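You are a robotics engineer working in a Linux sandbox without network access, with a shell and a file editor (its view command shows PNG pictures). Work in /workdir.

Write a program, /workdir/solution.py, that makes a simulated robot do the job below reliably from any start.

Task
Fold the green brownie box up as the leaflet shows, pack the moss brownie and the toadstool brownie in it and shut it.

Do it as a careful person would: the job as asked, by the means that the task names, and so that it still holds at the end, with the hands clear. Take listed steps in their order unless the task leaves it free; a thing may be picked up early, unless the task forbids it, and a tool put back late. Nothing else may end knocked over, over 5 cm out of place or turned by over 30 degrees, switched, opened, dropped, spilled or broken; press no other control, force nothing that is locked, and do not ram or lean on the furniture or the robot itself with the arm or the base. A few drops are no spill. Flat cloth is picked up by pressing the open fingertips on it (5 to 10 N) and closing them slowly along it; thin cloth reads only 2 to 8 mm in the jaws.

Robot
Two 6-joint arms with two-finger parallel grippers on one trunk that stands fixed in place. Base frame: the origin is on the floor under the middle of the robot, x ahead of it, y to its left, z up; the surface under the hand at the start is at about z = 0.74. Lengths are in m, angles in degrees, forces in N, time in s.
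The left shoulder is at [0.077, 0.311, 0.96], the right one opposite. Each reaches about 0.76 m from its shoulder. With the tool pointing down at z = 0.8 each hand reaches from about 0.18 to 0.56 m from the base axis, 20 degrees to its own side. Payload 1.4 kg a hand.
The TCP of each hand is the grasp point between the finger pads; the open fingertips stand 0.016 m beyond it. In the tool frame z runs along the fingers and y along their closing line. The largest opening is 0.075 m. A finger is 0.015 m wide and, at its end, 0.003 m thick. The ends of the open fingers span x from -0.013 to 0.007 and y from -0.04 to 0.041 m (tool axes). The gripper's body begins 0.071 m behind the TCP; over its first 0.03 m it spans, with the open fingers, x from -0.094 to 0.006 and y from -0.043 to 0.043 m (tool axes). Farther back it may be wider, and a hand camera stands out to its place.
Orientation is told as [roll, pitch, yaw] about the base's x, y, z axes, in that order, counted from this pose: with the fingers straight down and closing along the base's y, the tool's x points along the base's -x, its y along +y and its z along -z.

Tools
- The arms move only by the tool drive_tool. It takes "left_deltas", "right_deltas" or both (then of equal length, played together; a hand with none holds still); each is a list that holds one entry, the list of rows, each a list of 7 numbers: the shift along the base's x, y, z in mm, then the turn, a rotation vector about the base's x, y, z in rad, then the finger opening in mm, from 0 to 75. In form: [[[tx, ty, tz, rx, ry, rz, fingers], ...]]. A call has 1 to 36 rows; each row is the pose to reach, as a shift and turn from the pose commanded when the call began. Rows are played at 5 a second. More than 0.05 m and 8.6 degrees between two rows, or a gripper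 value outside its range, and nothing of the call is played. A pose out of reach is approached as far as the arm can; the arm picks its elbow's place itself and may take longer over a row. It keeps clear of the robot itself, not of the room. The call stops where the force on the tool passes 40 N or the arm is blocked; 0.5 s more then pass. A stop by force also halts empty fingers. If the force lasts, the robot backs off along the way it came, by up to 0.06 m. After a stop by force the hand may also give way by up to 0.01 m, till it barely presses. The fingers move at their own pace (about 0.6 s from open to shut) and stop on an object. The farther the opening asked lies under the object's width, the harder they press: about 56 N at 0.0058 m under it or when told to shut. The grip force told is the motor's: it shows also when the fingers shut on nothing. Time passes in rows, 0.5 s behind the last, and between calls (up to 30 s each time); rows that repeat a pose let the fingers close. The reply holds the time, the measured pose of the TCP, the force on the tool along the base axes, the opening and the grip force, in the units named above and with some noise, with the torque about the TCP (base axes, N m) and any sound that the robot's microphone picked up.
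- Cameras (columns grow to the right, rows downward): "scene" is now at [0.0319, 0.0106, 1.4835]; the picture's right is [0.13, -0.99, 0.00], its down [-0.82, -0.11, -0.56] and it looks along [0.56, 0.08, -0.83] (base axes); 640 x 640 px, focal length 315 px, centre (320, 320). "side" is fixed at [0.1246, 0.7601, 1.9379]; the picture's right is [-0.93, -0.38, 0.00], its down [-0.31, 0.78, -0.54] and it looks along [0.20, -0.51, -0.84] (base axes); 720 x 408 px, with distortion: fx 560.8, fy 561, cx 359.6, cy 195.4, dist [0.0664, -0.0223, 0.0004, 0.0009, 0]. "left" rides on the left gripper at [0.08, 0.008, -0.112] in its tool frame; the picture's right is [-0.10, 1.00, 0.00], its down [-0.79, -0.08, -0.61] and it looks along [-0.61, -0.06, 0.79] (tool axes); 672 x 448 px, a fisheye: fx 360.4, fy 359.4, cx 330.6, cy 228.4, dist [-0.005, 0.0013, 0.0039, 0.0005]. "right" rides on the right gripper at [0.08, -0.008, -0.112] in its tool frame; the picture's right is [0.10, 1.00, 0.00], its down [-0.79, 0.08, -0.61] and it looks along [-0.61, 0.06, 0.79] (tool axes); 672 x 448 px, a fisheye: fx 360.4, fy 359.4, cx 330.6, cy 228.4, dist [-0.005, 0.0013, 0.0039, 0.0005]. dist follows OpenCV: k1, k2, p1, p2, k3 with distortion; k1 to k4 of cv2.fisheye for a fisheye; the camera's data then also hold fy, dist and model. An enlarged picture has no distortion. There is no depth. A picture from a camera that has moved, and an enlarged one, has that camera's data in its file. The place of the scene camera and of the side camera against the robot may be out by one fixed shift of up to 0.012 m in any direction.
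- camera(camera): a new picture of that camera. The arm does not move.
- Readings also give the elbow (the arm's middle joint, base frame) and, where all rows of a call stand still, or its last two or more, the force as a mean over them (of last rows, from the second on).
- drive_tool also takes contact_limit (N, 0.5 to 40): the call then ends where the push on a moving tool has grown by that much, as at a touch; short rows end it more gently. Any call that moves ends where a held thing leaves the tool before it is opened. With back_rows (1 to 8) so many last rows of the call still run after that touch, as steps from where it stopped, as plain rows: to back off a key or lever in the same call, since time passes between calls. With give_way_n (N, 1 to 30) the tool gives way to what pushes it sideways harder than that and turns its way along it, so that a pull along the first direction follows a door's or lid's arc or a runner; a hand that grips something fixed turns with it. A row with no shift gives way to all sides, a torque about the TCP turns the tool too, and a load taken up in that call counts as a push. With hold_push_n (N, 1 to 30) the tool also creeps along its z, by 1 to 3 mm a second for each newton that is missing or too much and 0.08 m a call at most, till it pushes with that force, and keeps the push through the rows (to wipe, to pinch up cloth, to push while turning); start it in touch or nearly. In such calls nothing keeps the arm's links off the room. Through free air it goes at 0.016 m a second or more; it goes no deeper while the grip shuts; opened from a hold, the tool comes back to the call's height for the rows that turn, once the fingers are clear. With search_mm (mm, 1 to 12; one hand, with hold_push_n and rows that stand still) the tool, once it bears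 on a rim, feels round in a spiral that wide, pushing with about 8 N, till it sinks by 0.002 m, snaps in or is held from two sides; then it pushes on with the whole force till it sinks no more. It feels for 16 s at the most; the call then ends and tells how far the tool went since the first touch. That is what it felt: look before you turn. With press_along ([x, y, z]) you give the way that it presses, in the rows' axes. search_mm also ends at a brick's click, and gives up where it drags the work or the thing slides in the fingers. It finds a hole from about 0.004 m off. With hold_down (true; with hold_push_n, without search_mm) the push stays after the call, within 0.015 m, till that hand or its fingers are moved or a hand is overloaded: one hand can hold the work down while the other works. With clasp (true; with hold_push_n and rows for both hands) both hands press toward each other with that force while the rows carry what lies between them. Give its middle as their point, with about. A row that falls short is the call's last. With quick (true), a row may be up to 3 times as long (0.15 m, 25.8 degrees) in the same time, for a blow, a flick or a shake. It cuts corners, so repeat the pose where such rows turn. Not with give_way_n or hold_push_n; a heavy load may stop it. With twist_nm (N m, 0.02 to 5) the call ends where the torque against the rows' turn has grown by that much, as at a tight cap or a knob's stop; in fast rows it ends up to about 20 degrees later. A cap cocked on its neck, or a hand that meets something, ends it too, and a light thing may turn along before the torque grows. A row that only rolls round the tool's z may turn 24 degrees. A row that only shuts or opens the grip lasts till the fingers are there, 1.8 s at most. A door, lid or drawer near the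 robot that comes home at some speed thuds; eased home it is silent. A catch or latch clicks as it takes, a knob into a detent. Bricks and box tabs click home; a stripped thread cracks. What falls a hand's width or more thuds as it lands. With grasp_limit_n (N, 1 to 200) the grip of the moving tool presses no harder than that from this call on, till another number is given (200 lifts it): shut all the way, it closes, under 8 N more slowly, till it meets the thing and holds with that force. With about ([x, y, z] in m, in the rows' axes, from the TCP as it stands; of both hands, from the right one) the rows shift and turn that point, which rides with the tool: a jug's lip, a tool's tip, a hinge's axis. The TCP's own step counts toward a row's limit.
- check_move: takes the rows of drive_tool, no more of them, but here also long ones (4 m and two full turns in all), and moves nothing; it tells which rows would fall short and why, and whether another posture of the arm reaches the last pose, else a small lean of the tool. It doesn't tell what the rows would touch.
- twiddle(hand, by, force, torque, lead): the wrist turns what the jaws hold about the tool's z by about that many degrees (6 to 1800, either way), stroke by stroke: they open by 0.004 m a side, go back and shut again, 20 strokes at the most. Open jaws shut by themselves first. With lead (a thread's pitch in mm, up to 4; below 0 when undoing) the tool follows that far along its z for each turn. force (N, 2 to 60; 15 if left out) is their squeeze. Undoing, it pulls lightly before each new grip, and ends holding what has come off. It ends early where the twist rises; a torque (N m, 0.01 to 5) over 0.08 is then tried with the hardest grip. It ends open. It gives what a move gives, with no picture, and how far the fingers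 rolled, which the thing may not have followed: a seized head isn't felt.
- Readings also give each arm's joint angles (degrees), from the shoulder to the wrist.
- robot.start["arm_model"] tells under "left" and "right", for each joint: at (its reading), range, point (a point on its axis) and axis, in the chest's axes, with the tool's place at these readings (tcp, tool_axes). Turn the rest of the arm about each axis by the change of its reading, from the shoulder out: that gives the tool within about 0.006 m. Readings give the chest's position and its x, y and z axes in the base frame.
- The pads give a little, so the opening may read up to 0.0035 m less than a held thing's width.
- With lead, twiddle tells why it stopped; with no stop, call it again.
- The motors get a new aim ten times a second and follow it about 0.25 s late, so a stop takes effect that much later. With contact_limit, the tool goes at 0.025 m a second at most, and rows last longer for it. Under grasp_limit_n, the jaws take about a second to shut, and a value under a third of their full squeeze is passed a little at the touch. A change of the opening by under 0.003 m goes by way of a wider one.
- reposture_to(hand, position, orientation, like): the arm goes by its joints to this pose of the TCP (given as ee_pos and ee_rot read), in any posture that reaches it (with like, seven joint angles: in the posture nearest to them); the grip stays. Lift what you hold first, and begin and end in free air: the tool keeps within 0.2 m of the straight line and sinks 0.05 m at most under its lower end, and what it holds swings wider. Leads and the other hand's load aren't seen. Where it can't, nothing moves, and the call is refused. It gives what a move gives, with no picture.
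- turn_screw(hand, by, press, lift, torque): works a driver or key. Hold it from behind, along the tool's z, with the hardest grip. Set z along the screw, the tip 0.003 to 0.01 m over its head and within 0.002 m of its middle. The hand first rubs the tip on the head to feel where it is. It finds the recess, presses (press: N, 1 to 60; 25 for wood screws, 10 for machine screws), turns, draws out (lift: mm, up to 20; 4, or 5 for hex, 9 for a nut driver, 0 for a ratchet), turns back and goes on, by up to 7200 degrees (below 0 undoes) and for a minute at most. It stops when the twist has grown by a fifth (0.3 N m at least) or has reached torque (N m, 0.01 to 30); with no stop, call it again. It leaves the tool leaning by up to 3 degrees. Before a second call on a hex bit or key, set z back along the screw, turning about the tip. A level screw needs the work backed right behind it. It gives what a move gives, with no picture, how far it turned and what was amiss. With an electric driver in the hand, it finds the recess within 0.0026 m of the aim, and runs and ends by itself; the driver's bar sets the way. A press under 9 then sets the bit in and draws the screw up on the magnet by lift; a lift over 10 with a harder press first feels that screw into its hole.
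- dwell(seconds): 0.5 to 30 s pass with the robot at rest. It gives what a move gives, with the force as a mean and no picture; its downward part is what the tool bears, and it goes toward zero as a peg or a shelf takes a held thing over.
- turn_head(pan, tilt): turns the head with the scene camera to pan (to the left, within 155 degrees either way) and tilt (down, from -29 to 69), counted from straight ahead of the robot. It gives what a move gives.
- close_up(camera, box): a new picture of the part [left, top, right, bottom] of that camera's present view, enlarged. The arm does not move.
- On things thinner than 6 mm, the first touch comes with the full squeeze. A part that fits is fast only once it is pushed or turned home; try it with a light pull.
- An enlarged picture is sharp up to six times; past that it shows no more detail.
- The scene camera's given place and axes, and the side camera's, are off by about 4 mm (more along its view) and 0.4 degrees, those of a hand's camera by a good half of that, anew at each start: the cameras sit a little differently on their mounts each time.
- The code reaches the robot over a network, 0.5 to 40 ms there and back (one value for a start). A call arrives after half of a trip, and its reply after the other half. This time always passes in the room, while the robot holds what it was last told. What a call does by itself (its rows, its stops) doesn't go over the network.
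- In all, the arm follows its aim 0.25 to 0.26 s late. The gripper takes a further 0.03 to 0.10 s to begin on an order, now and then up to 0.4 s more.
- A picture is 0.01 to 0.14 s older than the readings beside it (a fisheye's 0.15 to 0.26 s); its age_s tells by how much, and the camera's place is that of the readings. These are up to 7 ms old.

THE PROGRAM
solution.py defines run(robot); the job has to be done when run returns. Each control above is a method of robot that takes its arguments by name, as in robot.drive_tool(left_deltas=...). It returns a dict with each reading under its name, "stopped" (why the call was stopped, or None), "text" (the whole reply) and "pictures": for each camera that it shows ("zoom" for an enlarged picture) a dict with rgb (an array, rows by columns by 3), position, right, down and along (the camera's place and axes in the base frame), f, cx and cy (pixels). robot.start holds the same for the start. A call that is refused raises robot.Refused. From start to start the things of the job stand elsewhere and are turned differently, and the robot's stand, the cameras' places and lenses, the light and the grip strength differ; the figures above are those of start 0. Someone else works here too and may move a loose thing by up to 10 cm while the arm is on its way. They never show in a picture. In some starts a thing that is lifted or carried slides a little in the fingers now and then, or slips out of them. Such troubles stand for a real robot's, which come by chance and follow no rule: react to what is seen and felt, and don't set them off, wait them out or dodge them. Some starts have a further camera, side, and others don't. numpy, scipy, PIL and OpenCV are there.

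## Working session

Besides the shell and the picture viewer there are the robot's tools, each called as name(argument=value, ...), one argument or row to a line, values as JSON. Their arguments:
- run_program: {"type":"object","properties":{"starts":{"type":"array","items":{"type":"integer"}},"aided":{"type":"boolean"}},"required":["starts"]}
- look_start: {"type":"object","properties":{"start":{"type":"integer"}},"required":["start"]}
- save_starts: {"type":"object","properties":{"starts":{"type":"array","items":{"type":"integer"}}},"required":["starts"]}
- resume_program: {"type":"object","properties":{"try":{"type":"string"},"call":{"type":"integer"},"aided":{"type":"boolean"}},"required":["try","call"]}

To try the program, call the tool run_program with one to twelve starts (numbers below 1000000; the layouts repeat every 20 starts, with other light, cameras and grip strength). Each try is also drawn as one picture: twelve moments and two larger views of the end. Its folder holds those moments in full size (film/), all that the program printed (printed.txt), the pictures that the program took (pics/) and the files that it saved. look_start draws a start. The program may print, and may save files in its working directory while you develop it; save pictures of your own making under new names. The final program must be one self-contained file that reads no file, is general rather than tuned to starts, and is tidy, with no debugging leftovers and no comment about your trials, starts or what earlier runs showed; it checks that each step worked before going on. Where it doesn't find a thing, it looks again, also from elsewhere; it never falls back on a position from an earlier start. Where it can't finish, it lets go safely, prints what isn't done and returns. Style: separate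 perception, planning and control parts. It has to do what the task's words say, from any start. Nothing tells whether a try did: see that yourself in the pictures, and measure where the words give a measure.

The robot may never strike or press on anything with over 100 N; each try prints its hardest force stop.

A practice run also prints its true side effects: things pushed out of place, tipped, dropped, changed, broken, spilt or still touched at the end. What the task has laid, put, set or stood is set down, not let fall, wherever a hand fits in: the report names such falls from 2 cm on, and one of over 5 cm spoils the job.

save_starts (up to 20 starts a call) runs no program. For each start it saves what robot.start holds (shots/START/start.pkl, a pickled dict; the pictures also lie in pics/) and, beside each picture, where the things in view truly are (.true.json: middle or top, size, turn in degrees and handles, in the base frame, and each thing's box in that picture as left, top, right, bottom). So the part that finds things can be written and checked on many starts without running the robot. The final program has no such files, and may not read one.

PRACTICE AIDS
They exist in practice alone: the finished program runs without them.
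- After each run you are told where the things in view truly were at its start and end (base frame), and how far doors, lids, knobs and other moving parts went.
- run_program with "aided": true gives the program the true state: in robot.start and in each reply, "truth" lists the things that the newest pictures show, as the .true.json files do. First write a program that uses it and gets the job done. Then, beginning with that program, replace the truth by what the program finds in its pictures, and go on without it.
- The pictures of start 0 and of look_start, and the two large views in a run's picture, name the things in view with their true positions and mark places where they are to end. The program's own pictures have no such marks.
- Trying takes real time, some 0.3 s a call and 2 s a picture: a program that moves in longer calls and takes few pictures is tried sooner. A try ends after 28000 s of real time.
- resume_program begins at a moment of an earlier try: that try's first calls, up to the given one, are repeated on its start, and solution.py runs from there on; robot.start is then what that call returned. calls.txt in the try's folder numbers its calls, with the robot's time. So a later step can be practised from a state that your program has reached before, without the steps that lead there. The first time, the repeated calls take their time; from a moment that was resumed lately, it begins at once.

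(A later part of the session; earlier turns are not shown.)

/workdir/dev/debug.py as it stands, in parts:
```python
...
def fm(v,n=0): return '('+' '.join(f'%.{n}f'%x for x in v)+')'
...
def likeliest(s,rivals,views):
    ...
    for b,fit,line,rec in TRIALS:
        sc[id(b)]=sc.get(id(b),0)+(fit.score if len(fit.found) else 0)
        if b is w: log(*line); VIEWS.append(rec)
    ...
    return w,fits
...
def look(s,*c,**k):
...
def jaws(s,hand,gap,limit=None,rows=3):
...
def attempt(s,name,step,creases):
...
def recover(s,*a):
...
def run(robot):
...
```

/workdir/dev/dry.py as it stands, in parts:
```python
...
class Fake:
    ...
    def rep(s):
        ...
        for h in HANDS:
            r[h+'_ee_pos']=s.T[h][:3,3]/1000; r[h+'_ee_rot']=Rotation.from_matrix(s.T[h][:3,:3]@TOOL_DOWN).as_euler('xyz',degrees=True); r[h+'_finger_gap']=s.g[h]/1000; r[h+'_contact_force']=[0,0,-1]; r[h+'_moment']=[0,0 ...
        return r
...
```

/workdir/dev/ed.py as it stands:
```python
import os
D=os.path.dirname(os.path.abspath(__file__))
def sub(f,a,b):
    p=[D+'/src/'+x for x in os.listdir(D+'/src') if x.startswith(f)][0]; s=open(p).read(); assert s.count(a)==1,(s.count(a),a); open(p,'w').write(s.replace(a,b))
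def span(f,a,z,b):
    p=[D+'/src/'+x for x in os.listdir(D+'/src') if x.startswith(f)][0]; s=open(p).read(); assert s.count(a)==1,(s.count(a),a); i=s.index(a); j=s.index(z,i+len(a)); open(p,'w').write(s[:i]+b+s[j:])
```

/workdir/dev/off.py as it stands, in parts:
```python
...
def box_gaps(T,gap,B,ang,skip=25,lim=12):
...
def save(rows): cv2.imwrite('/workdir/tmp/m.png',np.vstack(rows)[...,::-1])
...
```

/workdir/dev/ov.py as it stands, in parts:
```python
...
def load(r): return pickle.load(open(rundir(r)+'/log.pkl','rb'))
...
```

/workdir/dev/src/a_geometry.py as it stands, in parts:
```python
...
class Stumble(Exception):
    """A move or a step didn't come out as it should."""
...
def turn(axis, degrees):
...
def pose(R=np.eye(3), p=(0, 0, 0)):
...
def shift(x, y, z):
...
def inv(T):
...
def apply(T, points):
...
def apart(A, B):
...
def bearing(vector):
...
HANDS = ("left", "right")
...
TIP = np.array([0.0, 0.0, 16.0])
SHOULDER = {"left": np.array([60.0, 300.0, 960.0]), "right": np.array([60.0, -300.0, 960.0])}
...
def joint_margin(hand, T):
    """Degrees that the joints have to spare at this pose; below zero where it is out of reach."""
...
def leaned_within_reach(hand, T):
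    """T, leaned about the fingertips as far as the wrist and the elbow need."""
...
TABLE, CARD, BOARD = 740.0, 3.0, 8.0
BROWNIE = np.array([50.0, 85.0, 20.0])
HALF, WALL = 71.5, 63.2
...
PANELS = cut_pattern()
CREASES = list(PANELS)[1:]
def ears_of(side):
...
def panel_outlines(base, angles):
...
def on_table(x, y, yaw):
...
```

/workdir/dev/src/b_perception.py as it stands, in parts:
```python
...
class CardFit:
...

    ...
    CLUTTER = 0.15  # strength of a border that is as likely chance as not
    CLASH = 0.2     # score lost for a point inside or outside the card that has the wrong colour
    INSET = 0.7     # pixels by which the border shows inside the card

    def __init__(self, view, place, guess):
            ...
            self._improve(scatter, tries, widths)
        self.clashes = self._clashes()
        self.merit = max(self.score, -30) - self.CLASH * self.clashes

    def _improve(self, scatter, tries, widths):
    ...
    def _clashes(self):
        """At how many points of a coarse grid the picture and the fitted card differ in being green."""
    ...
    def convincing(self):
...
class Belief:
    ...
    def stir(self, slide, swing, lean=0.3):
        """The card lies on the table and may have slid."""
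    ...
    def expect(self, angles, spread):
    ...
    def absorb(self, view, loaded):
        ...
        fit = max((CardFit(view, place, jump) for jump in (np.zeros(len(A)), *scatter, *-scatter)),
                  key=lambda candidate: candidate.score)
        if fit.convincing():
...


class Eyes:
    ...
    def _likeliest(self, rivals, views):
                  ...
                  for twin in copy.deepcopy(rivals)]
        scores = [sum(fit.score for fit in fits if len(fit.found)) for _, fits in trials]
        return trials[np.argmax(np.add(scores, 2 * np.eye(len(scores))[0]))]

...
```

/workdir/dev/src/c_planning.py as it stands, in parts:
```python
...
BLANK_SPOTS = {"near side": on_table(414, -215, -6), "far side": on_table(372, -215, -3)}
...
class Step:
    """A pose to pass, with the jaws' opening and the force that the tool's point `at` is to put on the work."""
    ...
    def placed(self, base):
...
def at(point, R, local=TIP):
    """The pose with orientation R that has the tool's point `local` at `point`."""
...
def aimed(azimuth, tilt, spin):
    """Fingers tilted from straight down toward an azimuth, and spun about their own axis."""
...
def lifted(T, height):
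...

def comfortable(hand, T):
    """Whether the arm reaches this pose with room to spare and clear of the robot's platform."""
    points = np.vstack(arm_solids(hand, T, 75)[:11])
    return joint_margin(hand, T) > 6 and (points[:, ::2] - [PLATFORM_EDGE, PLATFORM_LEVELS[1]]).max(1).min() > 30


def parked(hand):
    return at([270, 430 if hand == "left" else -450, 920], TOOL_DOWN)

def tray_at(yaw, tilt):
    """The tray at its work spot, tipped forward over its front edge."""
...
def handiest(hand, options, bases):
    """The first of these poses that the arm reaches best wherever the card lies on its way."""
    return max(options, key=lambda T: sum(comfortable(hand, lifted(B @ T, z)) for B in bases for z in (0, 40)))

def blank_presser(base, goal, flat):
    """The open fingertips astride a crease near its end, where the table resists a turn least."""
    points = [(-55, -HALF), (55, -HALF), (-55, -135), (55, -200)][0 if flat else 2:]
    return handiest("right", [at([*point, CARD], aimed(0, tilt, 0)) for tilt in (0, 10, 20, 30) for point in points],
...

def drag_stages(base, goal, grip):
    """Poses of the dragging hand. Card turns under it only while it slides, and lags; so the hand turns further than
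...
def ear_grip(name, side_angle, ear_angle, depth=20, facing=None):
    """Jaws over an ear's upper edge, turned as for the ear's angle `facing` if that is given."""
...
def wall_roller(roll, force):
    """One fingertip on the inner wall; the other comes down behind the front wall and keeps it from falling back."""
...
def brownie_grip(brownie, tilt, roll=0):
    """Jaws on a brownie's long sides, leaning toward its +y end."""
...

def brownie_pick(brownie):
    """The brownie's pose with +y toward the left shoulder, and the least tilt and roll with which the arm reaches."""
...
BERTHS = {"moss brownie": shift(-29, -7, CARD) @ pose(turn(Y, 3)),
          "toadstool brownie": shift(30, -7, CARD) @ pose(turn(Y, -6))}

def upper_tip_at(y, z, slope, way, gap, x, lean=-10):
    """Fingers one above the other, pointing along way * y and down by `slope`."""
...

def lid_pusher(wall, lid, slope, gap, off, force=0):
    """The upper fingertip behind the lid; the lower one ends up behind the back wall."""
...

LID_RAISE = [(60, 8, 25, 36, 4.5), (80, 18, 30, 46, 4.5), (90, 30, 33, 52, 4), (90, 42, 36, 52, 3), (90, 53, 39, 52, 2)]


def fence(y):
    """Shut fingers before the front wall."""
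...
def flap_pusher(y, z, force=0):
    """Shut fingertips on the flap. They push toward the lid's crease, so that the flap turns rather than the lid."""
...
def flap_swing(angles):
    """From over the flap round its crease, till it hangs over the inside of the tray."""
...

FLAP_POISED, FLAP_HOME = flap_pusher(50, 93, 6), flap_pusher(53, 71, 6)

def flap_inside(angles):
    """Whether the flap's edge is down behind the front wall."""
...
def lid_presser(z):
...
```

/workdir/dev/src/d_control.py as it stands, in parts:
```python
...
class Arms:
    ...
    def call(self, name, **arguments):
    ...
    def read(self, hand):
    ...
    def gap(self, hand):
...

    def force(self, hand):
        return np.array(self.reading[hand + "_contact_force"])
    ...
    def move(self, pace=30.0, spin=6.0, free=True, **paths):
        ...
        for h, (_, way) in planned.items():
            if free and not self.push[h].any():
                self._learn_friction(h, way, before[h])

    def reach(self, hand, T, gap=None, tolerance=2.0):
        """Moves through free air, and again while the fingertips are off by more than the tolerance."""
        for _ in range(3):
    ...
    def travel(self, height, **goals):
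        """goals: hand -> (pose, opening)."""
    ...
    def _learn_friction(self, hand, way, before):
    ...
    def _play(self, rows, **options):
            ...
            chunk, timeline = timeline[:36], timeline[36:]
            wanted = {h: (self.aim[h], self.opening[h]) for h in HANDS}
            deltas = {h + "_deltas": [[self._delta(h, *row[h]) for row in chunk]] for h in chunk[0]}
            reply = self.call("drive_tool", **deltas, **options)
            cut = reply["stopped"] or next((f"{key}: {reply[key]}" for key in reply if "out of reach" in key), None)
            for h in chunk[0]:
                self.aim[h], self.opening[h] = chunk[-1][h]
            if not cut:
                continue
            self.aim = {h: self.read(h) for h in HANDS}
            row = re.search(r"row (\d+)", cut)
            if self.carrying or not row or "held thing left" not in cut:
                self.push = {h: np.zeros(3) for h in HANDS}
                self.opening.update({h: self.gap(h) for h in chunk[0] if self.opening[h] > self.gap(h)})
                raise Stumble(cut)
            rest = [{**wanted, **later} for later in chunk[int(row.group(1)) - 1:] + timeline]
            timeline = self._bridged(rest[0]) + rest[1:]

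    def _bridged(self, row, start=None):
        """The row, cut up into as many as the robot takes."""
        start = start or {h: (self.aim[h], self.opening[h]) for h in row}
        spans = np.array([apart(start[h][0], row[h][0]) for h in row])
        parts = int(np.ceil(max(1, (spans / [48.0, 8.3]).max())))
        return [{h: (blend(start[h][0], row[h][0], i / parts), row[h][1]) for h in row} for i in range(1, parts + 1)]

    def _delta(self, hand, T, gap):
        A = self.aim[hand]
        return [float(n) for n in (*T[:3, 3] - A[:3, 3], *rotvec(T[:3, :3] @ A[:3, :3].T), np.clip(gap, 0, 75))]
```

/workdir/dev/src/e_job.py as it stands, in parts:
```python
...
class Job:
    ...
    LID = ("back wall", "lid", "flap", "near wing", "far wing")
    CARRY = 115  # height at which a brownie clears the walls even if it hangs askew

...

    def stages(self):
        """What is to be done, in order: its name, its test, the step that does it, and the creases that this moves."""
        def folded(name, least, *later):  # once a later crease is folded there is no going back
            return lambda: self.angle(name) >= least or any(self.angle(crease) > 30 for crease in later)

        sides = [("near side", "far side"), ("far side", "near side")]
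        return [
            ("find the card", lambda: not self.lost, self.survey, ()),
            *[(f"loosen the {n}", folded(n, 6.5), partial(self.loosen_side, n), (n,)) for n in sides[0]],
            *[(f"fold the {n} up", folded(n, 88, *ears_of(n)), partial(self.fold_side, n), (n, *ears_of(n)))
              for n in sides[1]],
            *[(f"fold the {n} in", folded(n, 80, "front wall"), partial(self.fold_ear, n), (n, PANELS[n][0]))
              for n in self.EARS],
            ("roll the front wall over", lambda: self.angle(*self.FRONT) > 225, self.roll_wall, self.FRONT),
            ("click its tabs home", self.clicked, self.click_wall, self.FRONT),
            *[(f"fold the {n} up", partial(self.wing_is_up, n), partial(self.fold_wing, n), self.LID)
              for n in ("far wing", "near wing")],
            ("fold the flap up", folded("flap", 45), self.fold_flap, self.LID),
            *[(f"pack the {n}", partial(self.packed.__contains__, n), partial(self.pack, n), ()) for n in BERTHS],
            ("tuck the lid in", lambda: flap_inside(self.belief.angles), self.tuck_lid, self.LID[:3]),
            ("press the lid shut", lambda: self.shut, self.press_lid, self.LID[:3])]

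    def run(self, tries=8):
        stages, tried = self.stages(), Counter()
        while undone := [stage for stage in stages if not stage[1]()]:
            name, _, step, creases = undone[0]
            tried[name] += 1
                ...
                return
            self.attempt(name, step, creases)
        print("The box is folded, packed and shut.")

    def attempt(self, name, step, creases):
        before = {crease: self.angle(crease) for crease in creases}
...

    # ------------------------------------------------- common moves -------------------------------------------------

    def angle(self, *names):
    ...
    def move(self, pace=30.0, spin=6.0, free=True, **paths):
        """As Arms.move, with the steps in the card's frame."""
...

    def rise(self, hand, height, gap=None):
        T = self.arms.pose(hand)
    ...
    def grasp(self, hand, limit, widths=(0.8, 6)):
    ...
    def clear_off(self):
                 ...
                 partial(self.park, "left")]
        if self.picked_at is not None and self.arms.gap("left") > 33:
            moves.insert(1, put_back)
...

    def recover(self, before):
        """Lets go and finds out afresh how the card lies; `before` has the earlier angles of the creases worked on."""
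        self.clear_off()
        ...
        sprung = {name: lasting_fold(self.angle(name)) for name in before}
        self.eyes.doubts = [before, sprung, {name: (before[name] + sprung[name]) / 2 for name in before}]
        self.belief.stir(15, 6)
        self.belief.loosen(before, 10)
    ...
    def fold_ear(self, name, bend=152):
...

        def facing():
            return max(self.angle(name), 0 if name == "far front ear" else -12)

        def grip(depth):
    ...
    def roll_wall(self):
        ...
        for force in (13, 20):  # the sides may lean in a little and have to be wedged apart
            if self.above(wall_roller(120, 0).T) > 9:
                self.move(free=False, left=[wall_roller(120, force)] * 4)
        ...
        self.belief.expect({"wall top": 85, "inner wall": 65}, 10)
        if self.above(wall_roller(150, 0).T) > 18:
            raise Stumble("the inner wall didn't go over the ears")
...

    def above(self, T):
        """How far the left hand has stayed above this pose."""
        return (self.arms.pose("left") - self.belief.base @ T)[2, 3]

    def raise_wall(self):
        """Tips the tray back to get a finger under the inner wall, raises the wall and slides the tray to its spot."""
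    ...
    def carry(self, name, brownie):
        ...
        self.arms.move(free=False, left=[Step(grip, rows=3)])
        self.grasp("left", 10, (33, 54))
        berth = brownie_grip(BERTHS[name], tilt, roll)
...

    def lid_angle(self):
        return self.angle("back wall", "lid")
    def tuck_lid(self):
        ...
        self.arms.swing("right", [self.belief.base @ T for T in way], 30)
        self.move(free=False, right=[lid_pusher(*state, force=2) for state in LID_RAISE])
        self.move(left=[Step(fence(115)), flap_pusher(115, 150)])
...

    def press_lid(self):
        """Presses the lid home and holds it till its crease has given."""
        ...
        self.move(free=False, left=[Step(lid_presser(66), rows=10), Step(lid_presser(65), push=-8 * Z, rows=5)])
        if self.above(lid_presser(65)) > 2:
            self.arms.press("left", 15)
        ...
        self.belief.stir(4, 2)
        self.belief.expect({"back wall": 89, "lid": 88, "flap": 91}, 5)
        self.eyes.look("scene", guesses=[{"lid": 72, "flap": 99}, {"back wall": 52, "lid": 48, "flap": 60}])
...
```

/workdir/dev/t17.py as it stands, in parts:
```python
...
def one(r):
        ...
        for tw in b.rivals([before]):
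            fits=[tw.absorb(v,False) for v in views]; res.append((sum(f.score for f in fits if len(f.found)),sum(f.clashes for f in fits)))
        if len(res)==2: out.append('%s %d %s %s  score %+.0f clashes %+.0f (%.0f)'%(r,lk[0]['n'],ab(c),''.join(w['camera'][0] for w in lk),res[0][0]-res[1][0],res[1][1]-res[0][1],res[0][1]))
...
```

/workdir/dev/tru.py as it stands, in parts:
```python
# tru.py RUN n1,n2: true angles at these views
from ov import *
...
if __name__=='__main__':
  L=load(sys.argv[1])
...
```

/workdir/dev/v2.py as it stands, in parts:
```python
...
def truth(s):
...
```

```bash
cd /workdir/dev; python3 - <<'E'
from ov import *
for r,h in (('053_start107','right'),('053_start102','left'),('053_start111','left'),('050_start13','left'),('050_start13','right')):
    L=load(r); aim=None; o=''
    for i,(n,name,k,rep,wh) in enumerate(L['calls']):
        if any('reach' in a for a in rep): o+=' |cut%s F%.0f'%([a[0] for a in rep if 'reach' in a][0],rep[h+'_contact_force'][2])
        if h+'_deltas' in k and 'park' in wh and abs(rep[h+'_ee_pos'][0]-.27)<.04: o+=' '+fm(np.array(rep[h+'_ee_pos'])*1000)
    print(r,h,o)
E
python3 calls.py 053_start107 13 21 | cut -c1-150
```

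```text
053_start107 right  (271 -451 935) |cutr F5 (270 -458 926) |cutr F8 (261 -452 934) |cutr F5 (266 -459 936) |cutr F9 (263 -453 933) |cutr F7 (266 -457 936) |cutr F7 (265 -459 938) (266 -456 938) |cutr F7 (265 -454 936) (267 -453 932)
053_start102 left  (268 431 936) (272 426 940) (275 427 939) (273 427 938) |cutl F2 (272 429 936) (275 429 937) |cutl F4 (268 431 936) (270 430 937) |cutl F4 (269 428 938) (268 426 936) |cutl F3 (273 426 940) (274 427 940) |cutl F4 (264 427 935) (268 426 935) |cutl F3 (268 432 933) (268 430 934) |cutl F3 (274 427 938) (274 430 935)
053_start111 left  (269 429 936) (276 434 941) (276 435 942) (276 435 938) |cutl F2 (273 438 944) (272 438 941) (261 434 937) (267 437 942) (268 434 942) (267 435 944) (267 436 941) (268 438 941) (268 436 942)
050_start13 left  (272 430 936) (271 435 942) |cutr F-3 (271 424 961) |cutl F-0
050_start13 right  (266 -455 934) (272 -449 938) (274 -451 938) |cutr F-2 (274 -453 933) |cutl F-0
13 1325 drive  r[2] tip(-57.8 -74.5 7.9) z(-0.01 -0.01 -1.00) y(-0.00 1.00 -0.01) g74.9 F(-3 -3 1) M(0.00 0.04 -0.07)  
14 1325 drive  r[2] tip(-52.9 -67.8 13.5) z(0.01 0.01 -1.00) y(-0.00 1.00 0.01) g74.9 F(-1 0 -3) M(0.10 0.02 -0.03)  
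15 1325 drive  r[2] tip(-55.4 -71.7 11.7) z(0.00 -0.00 -1.00) y(-0.00 1.00 -0.00) g74.9 F(-0 1 3) M(0.07 0.06 0.06)  
16 1325 drive  r[4] tip(-57.5 -75.2 5.2) z(-0.01 -0.02 -1.00) y(-0.00 1.00 -0.02) g74.9 F(-1 1 5) M(0.03 -0.01 0.08)  
17 1284 drive  r[5] tip(-57.5 -75.2 5.2) z(-0.01 -0.02 -1.00) y(-0.00 1.00 -0.02) g74.9 F(-1 1 5) M(0.06 -0.03 0.01)  
18 1284 drive  r[3] tip(-57.5 -75.2 5.2) z(-0.01 -0.02 -1.00) y(0.00 1.00 -0.02) g74.9 F(-2 0 6) M(0.06 -0.06 0.08)  
19 1284 drive  r[3] tip(-55.2 -73.8 56.9) z(0.00 -0.00 -1.00) y(0.00 1.00 -0.00) g74.9 F(-0 -0 -3) M(0.10 0.04 0.01)  
20 1284 drive  l[5] tip(-102.6 448.9 176.4) z(-0.01 -0.01 -1.00) y(-0.22 0.98 -0.01) g74.9 F(1 -1 2) M(0.02 0.08 0.12)  
21 1284 drive  l[3] tip(-102.7 448.9 176.3) z(-0.01 -0.01 -1.00) y(-0.22 0.98 -0.01) g74.9 F(-1 -0 2) M(-0.02 0.10 0.07)  
```

```bash
cd /workdir/dev; cat > p2.py <<'E'
from ed import *
# perception
sub('b','    CLASH = 0.2     #','    CLASH = 0.35    #')
sub('b','''        self.clashes = self._clashes()
        self.merit = max(self.score, -30) - self.CLASH * self.clashes
''','''        self.merit = (self.score if len(self.found) else 0) - self.CLASH * self._clashes()
''')
sub('b','key=lambda candidate: candidate.score)','key=lambda candidate: (candidate.convincing(), candidate.merit))')
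sub('b','scores = [sum(fit.score for fit in fits if len(fit.found)) for _, fits in trials]','scores = [sum(fit.merit for fit in fits) for _, fits in trials]')
# planning
span('c','def comfortable(hand, T):','def parked','''def comfortable(hand, T):
    """Whether the arm reaches this pose with room to spare, and gripper and camera clear the robot's platform."""
    return joint_margin(hand, T) > 8 and all(x > 220 or z > 880 for x, _, z in apply(T, [(80, 0, -112), (-14, 0, -70)]))


''')
sub('c','for B in bases for z in (0, 40)))','for B in bases for z in (-20, 40)))')
span('c','    points = [(-55, -HALF), (55, -HALF)','def drag_stages','''    points = [(-55, -HALF), (55, -HALF), (0, -HALF), (-55, -135), (55, -200), (55, -135)][0 if flat else 3:]
    options = [at([*point, CARD], aimed(0, tilt, 0)) for tilt in (0, 10, 20, -10, 30, -20) for point in points]
    return handiest("right", options, (base, base, goal))


''')
span('c','def brownie_pick(brownie):','def upper_tip_at','''BERTHS = {"moss brownie": shift(-28, -7, CARD) @ pose(turn(Y, 3)),
          "toadstool brownie": shift(30, -7, CARD) @ pose(turn(Y, -6))}
BERTH_TILT = 24  # the hand has to lean this much to reach into the tray


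def brownie_pick(brownie):
    """The brownie's pose with +y toward the left shoulder, and the tilt and roll with which to take it."""
    if brownie[:3, 1] @ (SHOULDER["left"] - brownie[:3, 3]) < 0:
        brownie = brownie @ pose(turn(Z, 180))
    leans = [(tilt, roll) for tilt in range(-20, 48, 2) for roll in range(-15, 16, 3)]
    for tilt, roll in sorted(leans, key=lambda lean: abs(lean[0] - BERTH_TILT) + 4 * abs(lean[1])):
        if all(comfortable("left", lifted(brownie_grip(brownie, tilt, roll), z)) for z in (-6, 40)):
            return brownie, tilt, roll
    raise Stumble("the brownie is out of reach")


''')
sub('c','''LID_RAISE = [(60, 8, 25, 36, 4.5), (80, 18, 30, 46, 4.5), (90, 30, 33, 52, 4), (90, 42, 36, 52, 3), (90, 53, 39, 52, 2)]
''','''LID_RAISE = [lid_pusher(60, 8, 25, 36, 4.5), lid_pusher(80, 18, 30, 46, 4.5), lid_pusher(90, 30, 33, 52, 4),
             lid_pusher(90, 42, 36, 52, 3), lid_pusher(90, 54, 39, 52, 2)]
LID_DOWN = lid_pusher(90, 79, 52, 52, 2, force=4)
''')
sub('c','def lid_pusher(wall, lid, slope, gap, off, force=0):','def lid_pusher(wall, lid, slope, gap, off, force=2):')
sub('c','flap_pusher(53, 71, 6)','flap_pusher(57, 73, 6)')
# control
sub('d','''    def force(self, hand):''','''    def holds(self, hand):
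        return self.reading[hand + "_grip_force"] > 2

    def force(self, hand):''')
span('d','''            wanted = {h: (self.aim[h], self.opening[h]) for h in HANDS}''','    def _bridged','''            wanted = {h: (self.aim[h], self.opening[h]) for h in HANDS}
            deltas = {h + "_deltas": [[self._delta(h, *row[h]) for row in chunk]] for h in chunk[0]}
            reply = self.call("drive_tool", **deltas, **options)
            cut = reply["stopped"] or next((reply[key] for key in reply if "out of reach" in key), None)
            for h in chunk[0]:
                self.aim[h], self.opening[h] = chunk[-1][h]
            if not cut:
                continue
            halted = HANDS if reply["stopped"] else tuple(chunk[0])  # their aims are now where they stand
            self.aim.update({h: self.read(h) for h in halted})
            row = self._row_to_resume(cut)
            if row is None:
                self.push.update({h: np.zeros(3) for h in halted})
                self.opening.update({h: self.gap(h) for h in chunk[0] if self.opening[h] > self.gap(h)})
                raise Stumble(cut)
            rest = [{**{h: wanted[h] for h in halted}, **later} for later in chunk[row:] + timeline]
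            timeline = rest and self._bridged(rest[0]) + rest[1:]

    def _row_to_resume(self, cut):
        """Where to go on after a call was cut short for this reason; None if that would be wrong."""
        row, short = re.search(r"row (\\d+)", cut), re.search(r"short by ([\\d.]+) m and ([\\d.]+) degrees", cut)
        if row and "held thing left" in cut and not self.carrying:
            return int(row[1]) - 1
        if row and short and float(short[1]) < 0.007 and float(short[2]) < 4.5:
            return int(row[1])
        return None

''')
sub('d','''            if free and not self.push[h].any():
                self._learn_friction(h, way, before[h])
''','''            if free and not self.push[h].any():
                self._learn_friction(h, way, before[h])
                if apart(self.aim[h], self.read(h))[0] > 40 and np.linalg.norm(self.force(h)) < 10:
                    self.aim[h] = self.read(h)  # the robot must have dropped its aim
''')
# job
span('e','    def stages(self):','    def run(self, tries','''    def stages(self):
        """What is to be done, in order: its name, its test, the step that does it, and the angles that it leaves."""
        def folded(name, least, *later):  # once a later crease is folded there is no going back
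            return lambda: self.angle(name) >= least or any(self.angle(crease) > 30 for crease in later)

        sides, ajar = ("near side", "far side"), {"back wall": 42, "lid": 2}
        return [
            ("find the card", lambda: not self.lost, self.survey, {}),
            *[(f"loosen the {n}", folded(n, 6.5), partial(self.loosen_side, n), {n: 8}) for n in sides],
            *[(f"fold the {n} up", folded(n, 88, *ears_of(n)), partial(self.fold_side, n),
               {n: 93, **dict.fromkeys(ears_of(n), -42)}) for n in sides[::-1]],
            *[(f"fold the {n} in", folded(n, 80, "front wall"), partial(self.fold_ear, n), {n: 88, PANELS[n][0]: 90})
              for n in self.EARS],
            ("roll the front wall over", lambda: self.angle(*self.FRONT) > 225, self.roll_wall,
             dict(zip(self.FRONT, (80, 70, 45)))),
            ("click its tabs home", self.clicked, self.click_wall, dict(zip(self.FRONT, (90, 80, 98)))),
            *[(f"fold the {n} up", partial(self.wing_is_up, n), partial(self.fold_wing, n), {**ajar, n: 93})
              for n in ("far wing", "near wing")],
            ("fold the flap up", folded("flap", 45), self.fold_flap, {**ajar, "flap": 56}),
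            *[(f"pack the {n}", partial(self.packed.__contains__, n), partial(self.pack, n), {}) for n in BERTHS],
            ("tuck the lid in", lambda: flap_inside(self.belief.angles), self.tuck_lid, self.TUCKED),
            ("press the lid shut", lambda: self.shut, self.press_lid, self.SHUT)]

''')
sub('e','''            name, _, step, creases = undone[0]''','''            name, _, step, goal = undone[0]''')
sub('e','self.attempt(name, step, creases)','self.attempt(name, step, goal)')
span('e','    def attempt(self, name, step, creases):','    # ------------------------------------------------- common','''    def attempt(self, name, step, goal):
        before = {crease: self.angle(crease) for crease in goal}
        if not self.lost:
            self.eyes.doubts = [before]
        try:
            step()
        except Stumble as trouble:
            print(f"Trying to {name}: {trouble}")
            self.recover(before, goal)

''')
sub('e','''    CARRY = 115 ''','''    TUCKED, SHUT = {"back wall": 88, "lid": 78, "flap": 95}, {"back wall": 89, "lid": 88, "flap": 91}
    CARRY = 115 ''')
sub('e','''    def recover(self, before):
        """Lets go and finds out afresh how the card lies; `before` has the earlier angles of the creases worked on."""''','''    def recover(self, before, goal):
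        """Lets go and finds out afresh how the card lies, given the angles before a step and those it was to leave."""''')
sub('e','''        self.eyes.doubts = [before, sprung, {name: (before[name] + sprung[name]) / 2 for name in before}]
''','''        self.eyes.doubts = [before, goal, sprung, {name: (before[name] + goal[name]) / 2 for name in before}]
''')
sub('e','''self.picked_at is not None and self.arms.gap("left") > 33:''','''self.picked_at is not None and self.arms.holds("left"):''')
sub('e','''        def facing():
            return max(self.angle(name), 0 if name == "far front ear" else -12)
''','''        def facing():  # the wrist may not turn as far back as the ear lies
            angles = max(self.angle(name), -12) + np.arange(0, 40, 2)
            margins = [joint_margin("right", self.belief.base @ ear_grip(name, 90, angle)) for angle in angles]
            return angles[np.argmax(np.minimum(margins, 7))]
''')
sub('e','''    def above(self, T):
        """How far the left hand has stayed above this pose."""
        return (self.arms.pose("left") - self.belief.base @ T)[2, 3]

''','')
sub('e','''    def rise(self, hand, height, gap=None):''','''    def off(self, hand, step):
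        """How far the hand has stayed from this step, along the card's axes."""
        return (inv(self.belief.base) @ self.arms.pose(hand) - step.T)[:3, 3]

    def rise(self, hand, height, gap=None):''')
sub('e','if self.above(wall_roller(120, 0).T) > 9:','if self.off("left", wall_roller(120, 0))[2] > 9:')
sub('e','if self.above(wall_roller(150, 0).T) > 18:','if self.off("left", wall_roller(150, 0))[2] > 18:')
sub('e','if self.above(lid_presser(65)) > 2:','if self.off("left", Step(lid_presser(65)))[2] > 2:')
sub('e','self.belief.expect({"back wall": 89, "lid": 88, "flap": 91}, 5)','self.belief.expect(self.SHUT, 5)')
span('e','''        self.grasp("left", 10, (33, 54))''','    def lid_angle(self):','''        self.arms.jaws("left", BROWNIE[0] - 9, 8)  # it is soft, and breaks if the jaws creep in further
        if not self.arms.holds("left"):
            raise Stumble(f"the jaws missed the {name}")
        pitch = max(0, BERTH_TILT - tilt)  # it turns level between the pads as it is set down
        berth = brownie_grip(BERTHS[name], tilt + pitch, roll)
        self.picked_at, self.arms.carrying = grip, True
        for _ in range(3):
            over = self.belief.base @ lifted(berth, 90 + 0.6 * pitch)
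            self.arms.travel(self.CARRY, left=(leaned_within_reach("left", over), None))
            self.eyes.look("left")
            if not self.arms.holds("left"):
                raise Stumble(f"the {name} slipped out of the hand")
            if apart(over, self.belief.base @ lifted(berth, 90 + 0.6 * pitch))[0] < 8:
                break
        self.arms.reach("left", self.belief.base @ lifted(berth, 26 + 0.3 * pitch))
        self.move(8, free=False, left=[Step(lifted(berth, 0.5), rows=4)])
        self.picked_at, self.arms.carrying = None, False
        self.arms.jaws("left", 56)
        self.move(15, left=[Step(lifted(berth, 30)), Step(lifted(berth, 80))])

''')
span('e','''        self.move(free=False, right=[lid_pusher(*state, force=2) for state in LID_RAISE])''','    def press_lid(self):','''        self.move(free=False, right=LID_RAISE)
        lead = self.lower_lid(LID_RAISE[-1], 0)
        self.move(left=[Step(fence(115)), flap_pusher(115, 150)])
        self.belief.stir(5, 3, 0.5)
        self.belief.expect({"back wall": 89}, 3)
        self.belief.expect({"lid": 55}, 8)
        self.eyes.look("scene", "left", "right")
        if self.lid_angle() < 132:
            raise Stumble("the wings didn't go in")
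        home = FLAP_HOME.placed(shift(*self.poise_flap()))
        self.move(5, free=False, left=[home], right=[LID_DOWN.placed(shift(0, 0, lead))])
        self.lower_lid(LID_DOWN, lead)
        self.move(free=False, left=[flap_pusher(95, 90)])
        self.belief.stir(4, 2, 0.5)
        self.belief.expect(self.TUCKED, 6)
        self.eyes.look("scene", "left", guesses=[{"lid": 75, "flap": 62}])
        if not flap_inside(self.belief.angles):
            raise Stumble("the flap didn't go in")
        self.move(left=[flap_pusher(95, 150), Step(lid_presser(135))])

    def lower_lid(self, step, lead):
        """Aims the right hand ever lower till it is down at this step; gives the height that it adds to the aim."""
        for _ in range(4):
            if (above := self.off("right", step)[2]) < 2.5:
                break
            lead -= 0.8 * above
            self.move(free=False, right=[step.placed(shift(0, 0, lead))])
        return lead

    def poise_flap(self):
        """Swings the flap in over the front wall and sees that it is far enough in; gives what it adds to the aim."""
        above, *swing, swung = flap_swing(self.belief.angles)
        self.move(left=[above])
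        self.move(12, free=False, left=swing)
        lead = np.zeros(3)  # the arm and the tray both give way
        for step, lid in ((swung, self.angle("lid")), (FLAP_POISED, 63)):
            for _ in range(4):
                self.move(8, free=False, left=[step.placed(shift(*lead))])
                lead -= self.off("left", step) * [0, 0.7, 0.7]
                self.belief.stir(3, 1.5, 0.5)
                self.belief.expect({"back wall": 89}, 2)
                self.belief.expect({"lid": lid, "flap": 106}, 8)
                self.eyes.look("scene", "left", guesses=[{"flap": 58}])
                if self.angle("flap") < 75:
                    raise Stumble("the finger slipped off the flap")
                if self.off("left", step)[1] < 3.5:
                    break
        return lead

''')
E
python3 p2.py; sed -i 's/sc\[id(b)\]=sc.get(id(b),0)+(fit.score if len(fit.found) else 0)/sc[id(b)]=sc.get(id(b),0)+fit.merit/' debug.py
sed -i "s/r\[h+'_contact_force'\]=\[0,0,-1\];/r[h+'_contact_force']=[0,0,-1]; r[h+'_grip_force']=5;/" dry.py
sed -i 's/self.clashes/self._clashes()/; s/f.clashes/f._clashes()/' t17.py
python3 - <<'E'
from v2 import *
import types
old={}
for f in sorted(glob.glob('old/src_053/[ac]*.py')): exec(open(f).read(),old)
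for st in range(20):
    T=truth(st); t=T['green brownie box']; B=on_table(*np.array(t['centre'][:2])*1000,t['yaw']-180); o='%d %s%.0f'%(st,fm(B[:2,3]),bearing(B[:3,0]))
    for f in (old['blank_presser'],blank_presser):
        G=f(B,BLANK_SPOTS['near side'],True); o+='  %s t%.0f ok%d'%(fm(apply(G,TIP)[:2]),np.degrees(np.arcsin(G[0,2])),sum(comfortable('right',lifted(b@G,z)) for b in (B,BLANK_SPOTS['near side']) for z in (-20,40)))
    for n in BERTHS:
        b=pose(turn(Z,T[n]['yaw']),np.array(T[n]['centre'])*1000-[0,0,10]); o+='  %s'%(brownie_pick(b)[1:],)
    print(o)
for a,b in (('near side','far side'),('far side','near side'),('far side','far side')):
  for flat in (True,False):
    print(a,b,flat,[ '%s t%.0f'%(fm(apply(G,TIP)[:2]),np.degrees(np.arcsin(G[0,2]))) for G in [f(BLANK_SPOTS[a],BLANK_SPOTS[b],flat) for f in (old['blank_presser'],blank_presser)]])
E
```

```text
0 (409 -101)-18  (-55 -72) t0 ok4  (-55 -72) t0 ok4  (24, 0)  (36, 0)
1 (270 -127)3  (55 -72) t0 ok4  (55 -72) t0 ok4  (24, 0)  (24, 0)
2 (368 -106)1  (-55 -72) t0 ok4  (-55 -72) t0 ok4  (-4, 0)  (24, 0)
3 (489 -118)-29  (-55 -72) t0 ok4  (-55 -72) t0 ok4  (24, 0)  (24, 0)
4 (365 -176)-9  (55 -72) t0 ok4  (-55 -72) t0 ok4  (24, 0)  (24, 0)
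5 (331 -52)5  (55 -72) t0 ok4  (55 -72) t0 ok4  (24, 0)  (24, 0)
6 (448 -182)-24  (-55 -72) t0 ok4  (-55 -72) t0 ok4  (24, 0)  (36, 0)
7 (272 -33)-13  (-55 -72) t0 ok2  (55 -72) t0 ok4  (24, 0)  (2, 0)
8 (405 -176)-22  (-55 -72) t0 ok4  (-55 -72) t0 ok4  (24, 0)  (24, 0)
9 (365 -219)-14  (55 -72) t0 ok4  (55 -72) t0 ok4  (24, 0)  (24, 0)
10 (301 -74)1  (55 -72) t0 ok4  (55 -72) t0 ok4  (24, 0)  (24, 0)
11 (394 -152)-11  (-55 -72) t0 ok4  (-55 -72) t0 ok4  (24, 0)  (24, 0)
12 (358 21)-19  (55 -72) t0 ok4  (55 -72) t0 ok4  (24, 0)  (24, 0)
13 (447 -144)-1  (-55 -72) t0 ok4  (-55 -72) t0 ok4  (24, 0)  (24, 0)
14 (276 -108)14  (55 -72) t0 ok4  (55 -72) t0 ok4  (24, 0)  (4, 0)
15 (305 -119)-4  (55 -72) t0 ok4  (55 -72) t0 ok4  (24, 0)  (24, 0)
16 (352 -98)9  (55 -72) t0 ok4  (-55 -72) t0 ok4  (24, 0)  (24, 0)
17 (352 -173)15  (-55 -72) t0 ok4  (-55 -72) t0 ok4  (34, 0)  (24, 0)
18 (356 -153)-3  (55 -72) t0 ok4  (55 -72) t0 ok4  (24, 0)  (24, 0)
19 (345 -189)10  (55 -72) t0 ok4  (-55 -72) t0 ok4  (24, 0)  (24, 0)
near side far side True ['(-55 -72) t0', '(-55 -72) t0']
near side far side False ['(55 -200) t0', '(-55 -135) t0']
far side near side True ['(-55 -72) t0', '(-55 -72) t0']
far side near side False ['(55 -200) t0', '(-55 -135) t0']
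far side far side True ['(-55 -72) t0', '(-55 -72) t0']
far side far side False ['(55 -200) t0', '(-55 -135) t0']
```

```bash
cd /workdir/dev; python3 - <<'E'
from ed import *
sub('c','x > 220 or z > 880','x > 230 or z > 880')
sub('c','[(-55, -HALF), (55, -HALF), (0, -HALF), (-55, -135), (55, -200), (55, -135)]','[(-55, -HALF), (55, -HALF), (0, -HALF), (55, -200), (-55, -135)]')
sub('e','(80, 70, 45)','(88, 80, 60)')
E
python3 - <<'E'
from ov import *
for st in range(20):
    T=truth(st); t=T.get('brownie box leaflet')
    if not t: print(st,'none'); continue
    F=pose(turn(Z,t['yaw']),np.array(t['centre'])*1000); o='%d %s %.0f'%(st,fm(F[:2,3]),t['yaw'])
    for B in BLANK_SPOTS.values():
        P=np.vstack([np.linspace(a,b,12) for p in panel_outlines(B,dict.fromkeys(CREASES,0)) for a,b in zip(p,np.roll(p,-1,0))]); Q=np.abs(apply(inv(F),P)[:,:2])-np.array(t['size'][:2])*500
        o+='  %.0f'%Q.max(1).min()
    print(o,end=' | ')
print()
L=load('052_start1')
for n,a in sorted(L['all'].items()):
    if n<110 and a['truth'][0] is not None and a['camera']=='scene': print(n,fm(a['truth'][0][:2,3]),'%.0f'%bearing(a['truth'][0][:3,0]),[ (fm(np.array(t['centre'])*1000),t['yaw']) for t in a['things'] if 'leaflet' in t['name']])
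E
```

```text
0 none
1 none
2 none
3 none
4 none
5 none
6 none
7 none
8 none
9 none
10 none
11 none
12 none
13 none
14 none
15 none
16 none
17 none
18 none
19 none

7 (270 -127) 3 []
8 (270 -127) 3 []
19 (394 -195) -4 [('(631 -328 873)', -106.0)]
32 (412 -211) -8 []
51 (408 -210) -8 []
70 (406 -210) -8 []
85 (380 -216) -10 []
99 (378 -212) -5 []
```

```bash
cd /workdir/dev; python3 - <<'E'
from ov import *
seen={}
for r in sorted(glob.glob('../runs/05[0-3]_*')):
    try: L=load(os.path.basename(r))
    except Exception: continue
    ls=[(n,t) for n,a in sorted(L['all'].items()) for t in a['things'] if 'leaflet' in t['name']]
    if not ls: continue
    t=ls[0][1]; F=pose(turn(Z,t['yaw']),np.array(t['centre'])*1000); o='%s %s %.0f->%s %.0f'%(os.path.basename(r),fm(F[:2,3]),t['yaw'],fm(np.array(ls[-1][1]['centre'][:2])*1000),ls[-1][1]['yaw'])
    for B in BLANK_SPOTS.values():
        P=np.vstack([np.linspace(a,b,12) for p in panel_outlines(B,dict.fromkeys(CREASES,0)) for a,b in zip(p,np.roll(p,-1,0))]); Q=np.abs(apply(inv(F),P)[:,:2])-np.array(t['size'][:2])*500
        o+='  %.0f'%Q.max(1).min()
    print(o)
E
python3 - <<'E'
from PIL import Image
import glob
fs=sorted(glob.glob('/workdir/runs/052_start1/film/*'))[:4]; print(fs)
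ims=[Image.open(f).convert('RGB') for f in fs]; print(ims[0].size)
w=640; M=Image.new('RGB',(2*w,2*int(w*ims[0].size[1]/ims[0].size[0])))
for i,im in enumerate(ims): im=im.resize((w,int(w*im.size[1]/im.size[0]))); M.paste(im,(i%2*w,i//2*im.size[1]))
M.save('/workdir/tmp/m.png')
E
```

```text
050_start1 (624 -326) -106->(628 -327) -105  -25  5
051_start1 (625 -325) -107->(633 -328) -105  -27  2
051_start16 (714 -229) -85->(714 -229) -85  50  97
051_start3 (788 -192) -81->(788 -192) -81  121  166
051_start6 (749 -247) -93->(749 -247) -93  102  147
051_start8 (706 -217) -84->(706 -217) -84  42  88
052_start0 (706 -267) -107->(706 -267) -107  34  63
052_start1 (631 -328) -106->(646 -331) -103  -18  12
052_start12 (663 -181) -101->(663 -181) -101  0  36
052_start16 (714 -229) -85->(714 -229) -85  50  97
052_start4 (641 -295) -95->(641 -295) -95  1  42
052_start6 (749 -247) -93->(749 -247) -93  102  147
053_start102 (710 -113) -96->(710 -113) -96  53  91
053_start103 (788 -192) -81->(788 -192) -81  121  166
053_start105 (690 -187) -80->(690 -187) -80  23  68
053_start109 (742 -245) -102->(742 -245) -102  85  114
053_start110 (735 -66) -103->(735 -66) -103  44  79
053_start111 (725 -100) -97->(725 -100) -97  62  100
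053_start114 (678 -128) -85->(678 -128) -85  23  70
053_start115 (683 -247) -98->(683 -247) -98  37  74
053_start117 (729 -252) -87->(729 -252) -87  68  115
053_start118 (724 -108) -90->(724 -108) -90  70  118
053_start119 (651 -424) -107->(651 -424) -107  27  56
['/workdir/runs/052_start1/film/00_0s.png', '/workdir/runs/052_start1/film/01_34s.png', '/workdir/runs/052_start1/film/02_73s.png', '/workdir/runs/052_start1/film/03_112s.png']
(640, 400)
```

View /workdir/tmp/m.png

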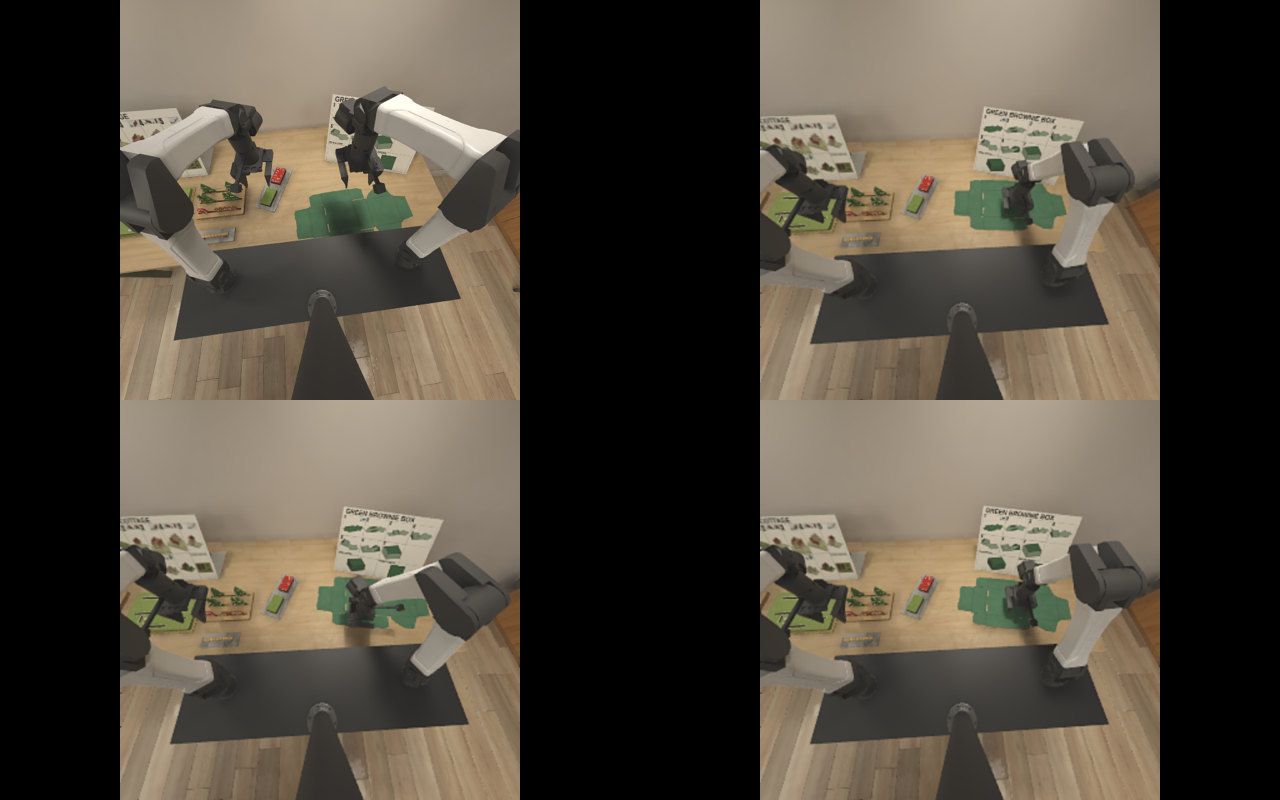

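```bash
cd /workdir/dev; export OMP_NUM_THREADS=1 OPENBLAS_NUM_THREADS=1; (python3 dry.py 2 "far front,pack,tuck,press" > ../tmp/d2.txt 2>&1 &) ; python3 dry.py 7 "loosen,ear,pack the toad" 2>&1 | cut -c1-170; sleep 25; cut -c1-170 ../tmp/d2.txt; cat mk.py
```

```text
loosen the near side         t  49 done=True joint 7@196 hands 354@179 body 27@179 card 12@195 table 99@179
loosen the far side          t  92 done=True joint 6@179 hands 469@179 body 26@179 card 12@195 table 99@179
fold the near side up        t 180 done=True joint 18@206 hands 10@230 body 16@205 card 8@206 table 99@205
fold the near front ear in   t 222 done=True joint 30@242 hands 31@254 body 45@257 card 99@242 table 99@242
fold the far front ear in    t 248 done=True joint 8@257 hands 47@257 body 76@253 card 99@253 table 99@253
fold the far back ear in     t 275 done=True joint 21@253 hands 124@253 body 113@260 card 99@253 table 99@253
fold the near back ear in    t 302 done=True joint 26@254 hands 149@257 body 33@253 card 99@253 table 99@253
fold the near wing up        t 456 done=True joint 13@455 hands 148@455 body 40@438 card -1@436 table 99@432
pack the toadstool brownie   t 546 done=True joint 16@485 hands 221@485 body 27@484 card 1@484 table 99@480
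fold the far front ear in    t 246 done=True joint 8@257 hands 47@257 body 76@253 card 99@253 table 99@253
pack the moss brownie        t 517 done=True joint 16@485 hands 191@478 body -11@484 card -1@484 table 99@478
pack the toadstool brownie   t 543 done=True joint 16@485 hands 221@485 body 45@484 card 1@484 table 99@480
tuck the lid in              t 577 done=True joint 14@543 hands 79@562 body 76@539 card -1@544 table 99@539
press the lid shut           t 609 done=True joint 22@603 hands 62@597 body 75@603 card -1@597 table 99@597
# mk.py [final] [until=a,b] [maxt=N] [from=RUN:CALL]
import sys,glob,os,pickle,base64
D=os.path.dirname(os.path.abspath(__file__)); o=dict((a.split('=')+[''])[:2] for a in sys.argv[1:])
s=''.join(open(f).read() for f in sorted(glob.glob(D+'/src/*.py')))
if 'final' not in o:
    st=b''
    if 'from' in o:
        r,c=o['from'].split(':'); S=pickle.load(open(sorted(glob.glob(f'{D}/../runs/{r}*'))[0]+'/log.pkl','rb'))['states'][int(c)]; print(S['name']); st=base64.b64encode(pickle.dumps(S))
    s+=open(D+'/debug.py').read()+'UNTIL=%r; MAXT=%s; CAP=%s; STATE=%r\n'%([u for u in o.get('until','').split(',') if u],o.get('maxt',3),o.get('cap',1000),st)
    if 'extra' in o: s+=open(D+'/'+o['extra']).read()
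compile(s,'s','exec'); open(D+'/../solution.py','w').write(s)
```

```bash
cd /workdir/dev; python3 - <<'E'
import off
from v2 import *
ang={**off.TRAY,'back wall':42,'lid':2,'flap':56,'near wing':93,'far wing':93}; B=tray_at(-3,0)
for n in BERTHS:
    for t in (18,24,36):
        print(n,t,[off.box_gaps(lifted(B@brownie_grip(BERTHS[n],t),z),56,B,ang,skip=40,lim=25) for z in (0,30)])
E
python3 mk.py maxt=8 cap=1150
```

```text
moss brownie 18 [{'near side': 0, 'near back ear': 22, 'far back ear': 22}, {'near side': 13}]
moss brownie 24 [{'near side': -1}, {'near side': 11}]
moss brownie 36 [{'front wall': 23, 'wall top': 17, 'inner wall': 17, 'near side': -1, 'near front ear': 23, 'far front ear': 23}, {'near side': 6}]
toadstool brownie 18 [{'near back ear': 20, 'far side': 2, 'far back ear': 22}, {'far side': 15}]
toadstool brownie 24 [{'far side': 1}, {'far side': 13}]
toadstool brownie 36 [{'front wall': 21, 'wall top': 16, 'inner wall': 16, 'near front ear': 21, 'far side': -1, 'far front ear': 23}, {'far side': 7}]
```

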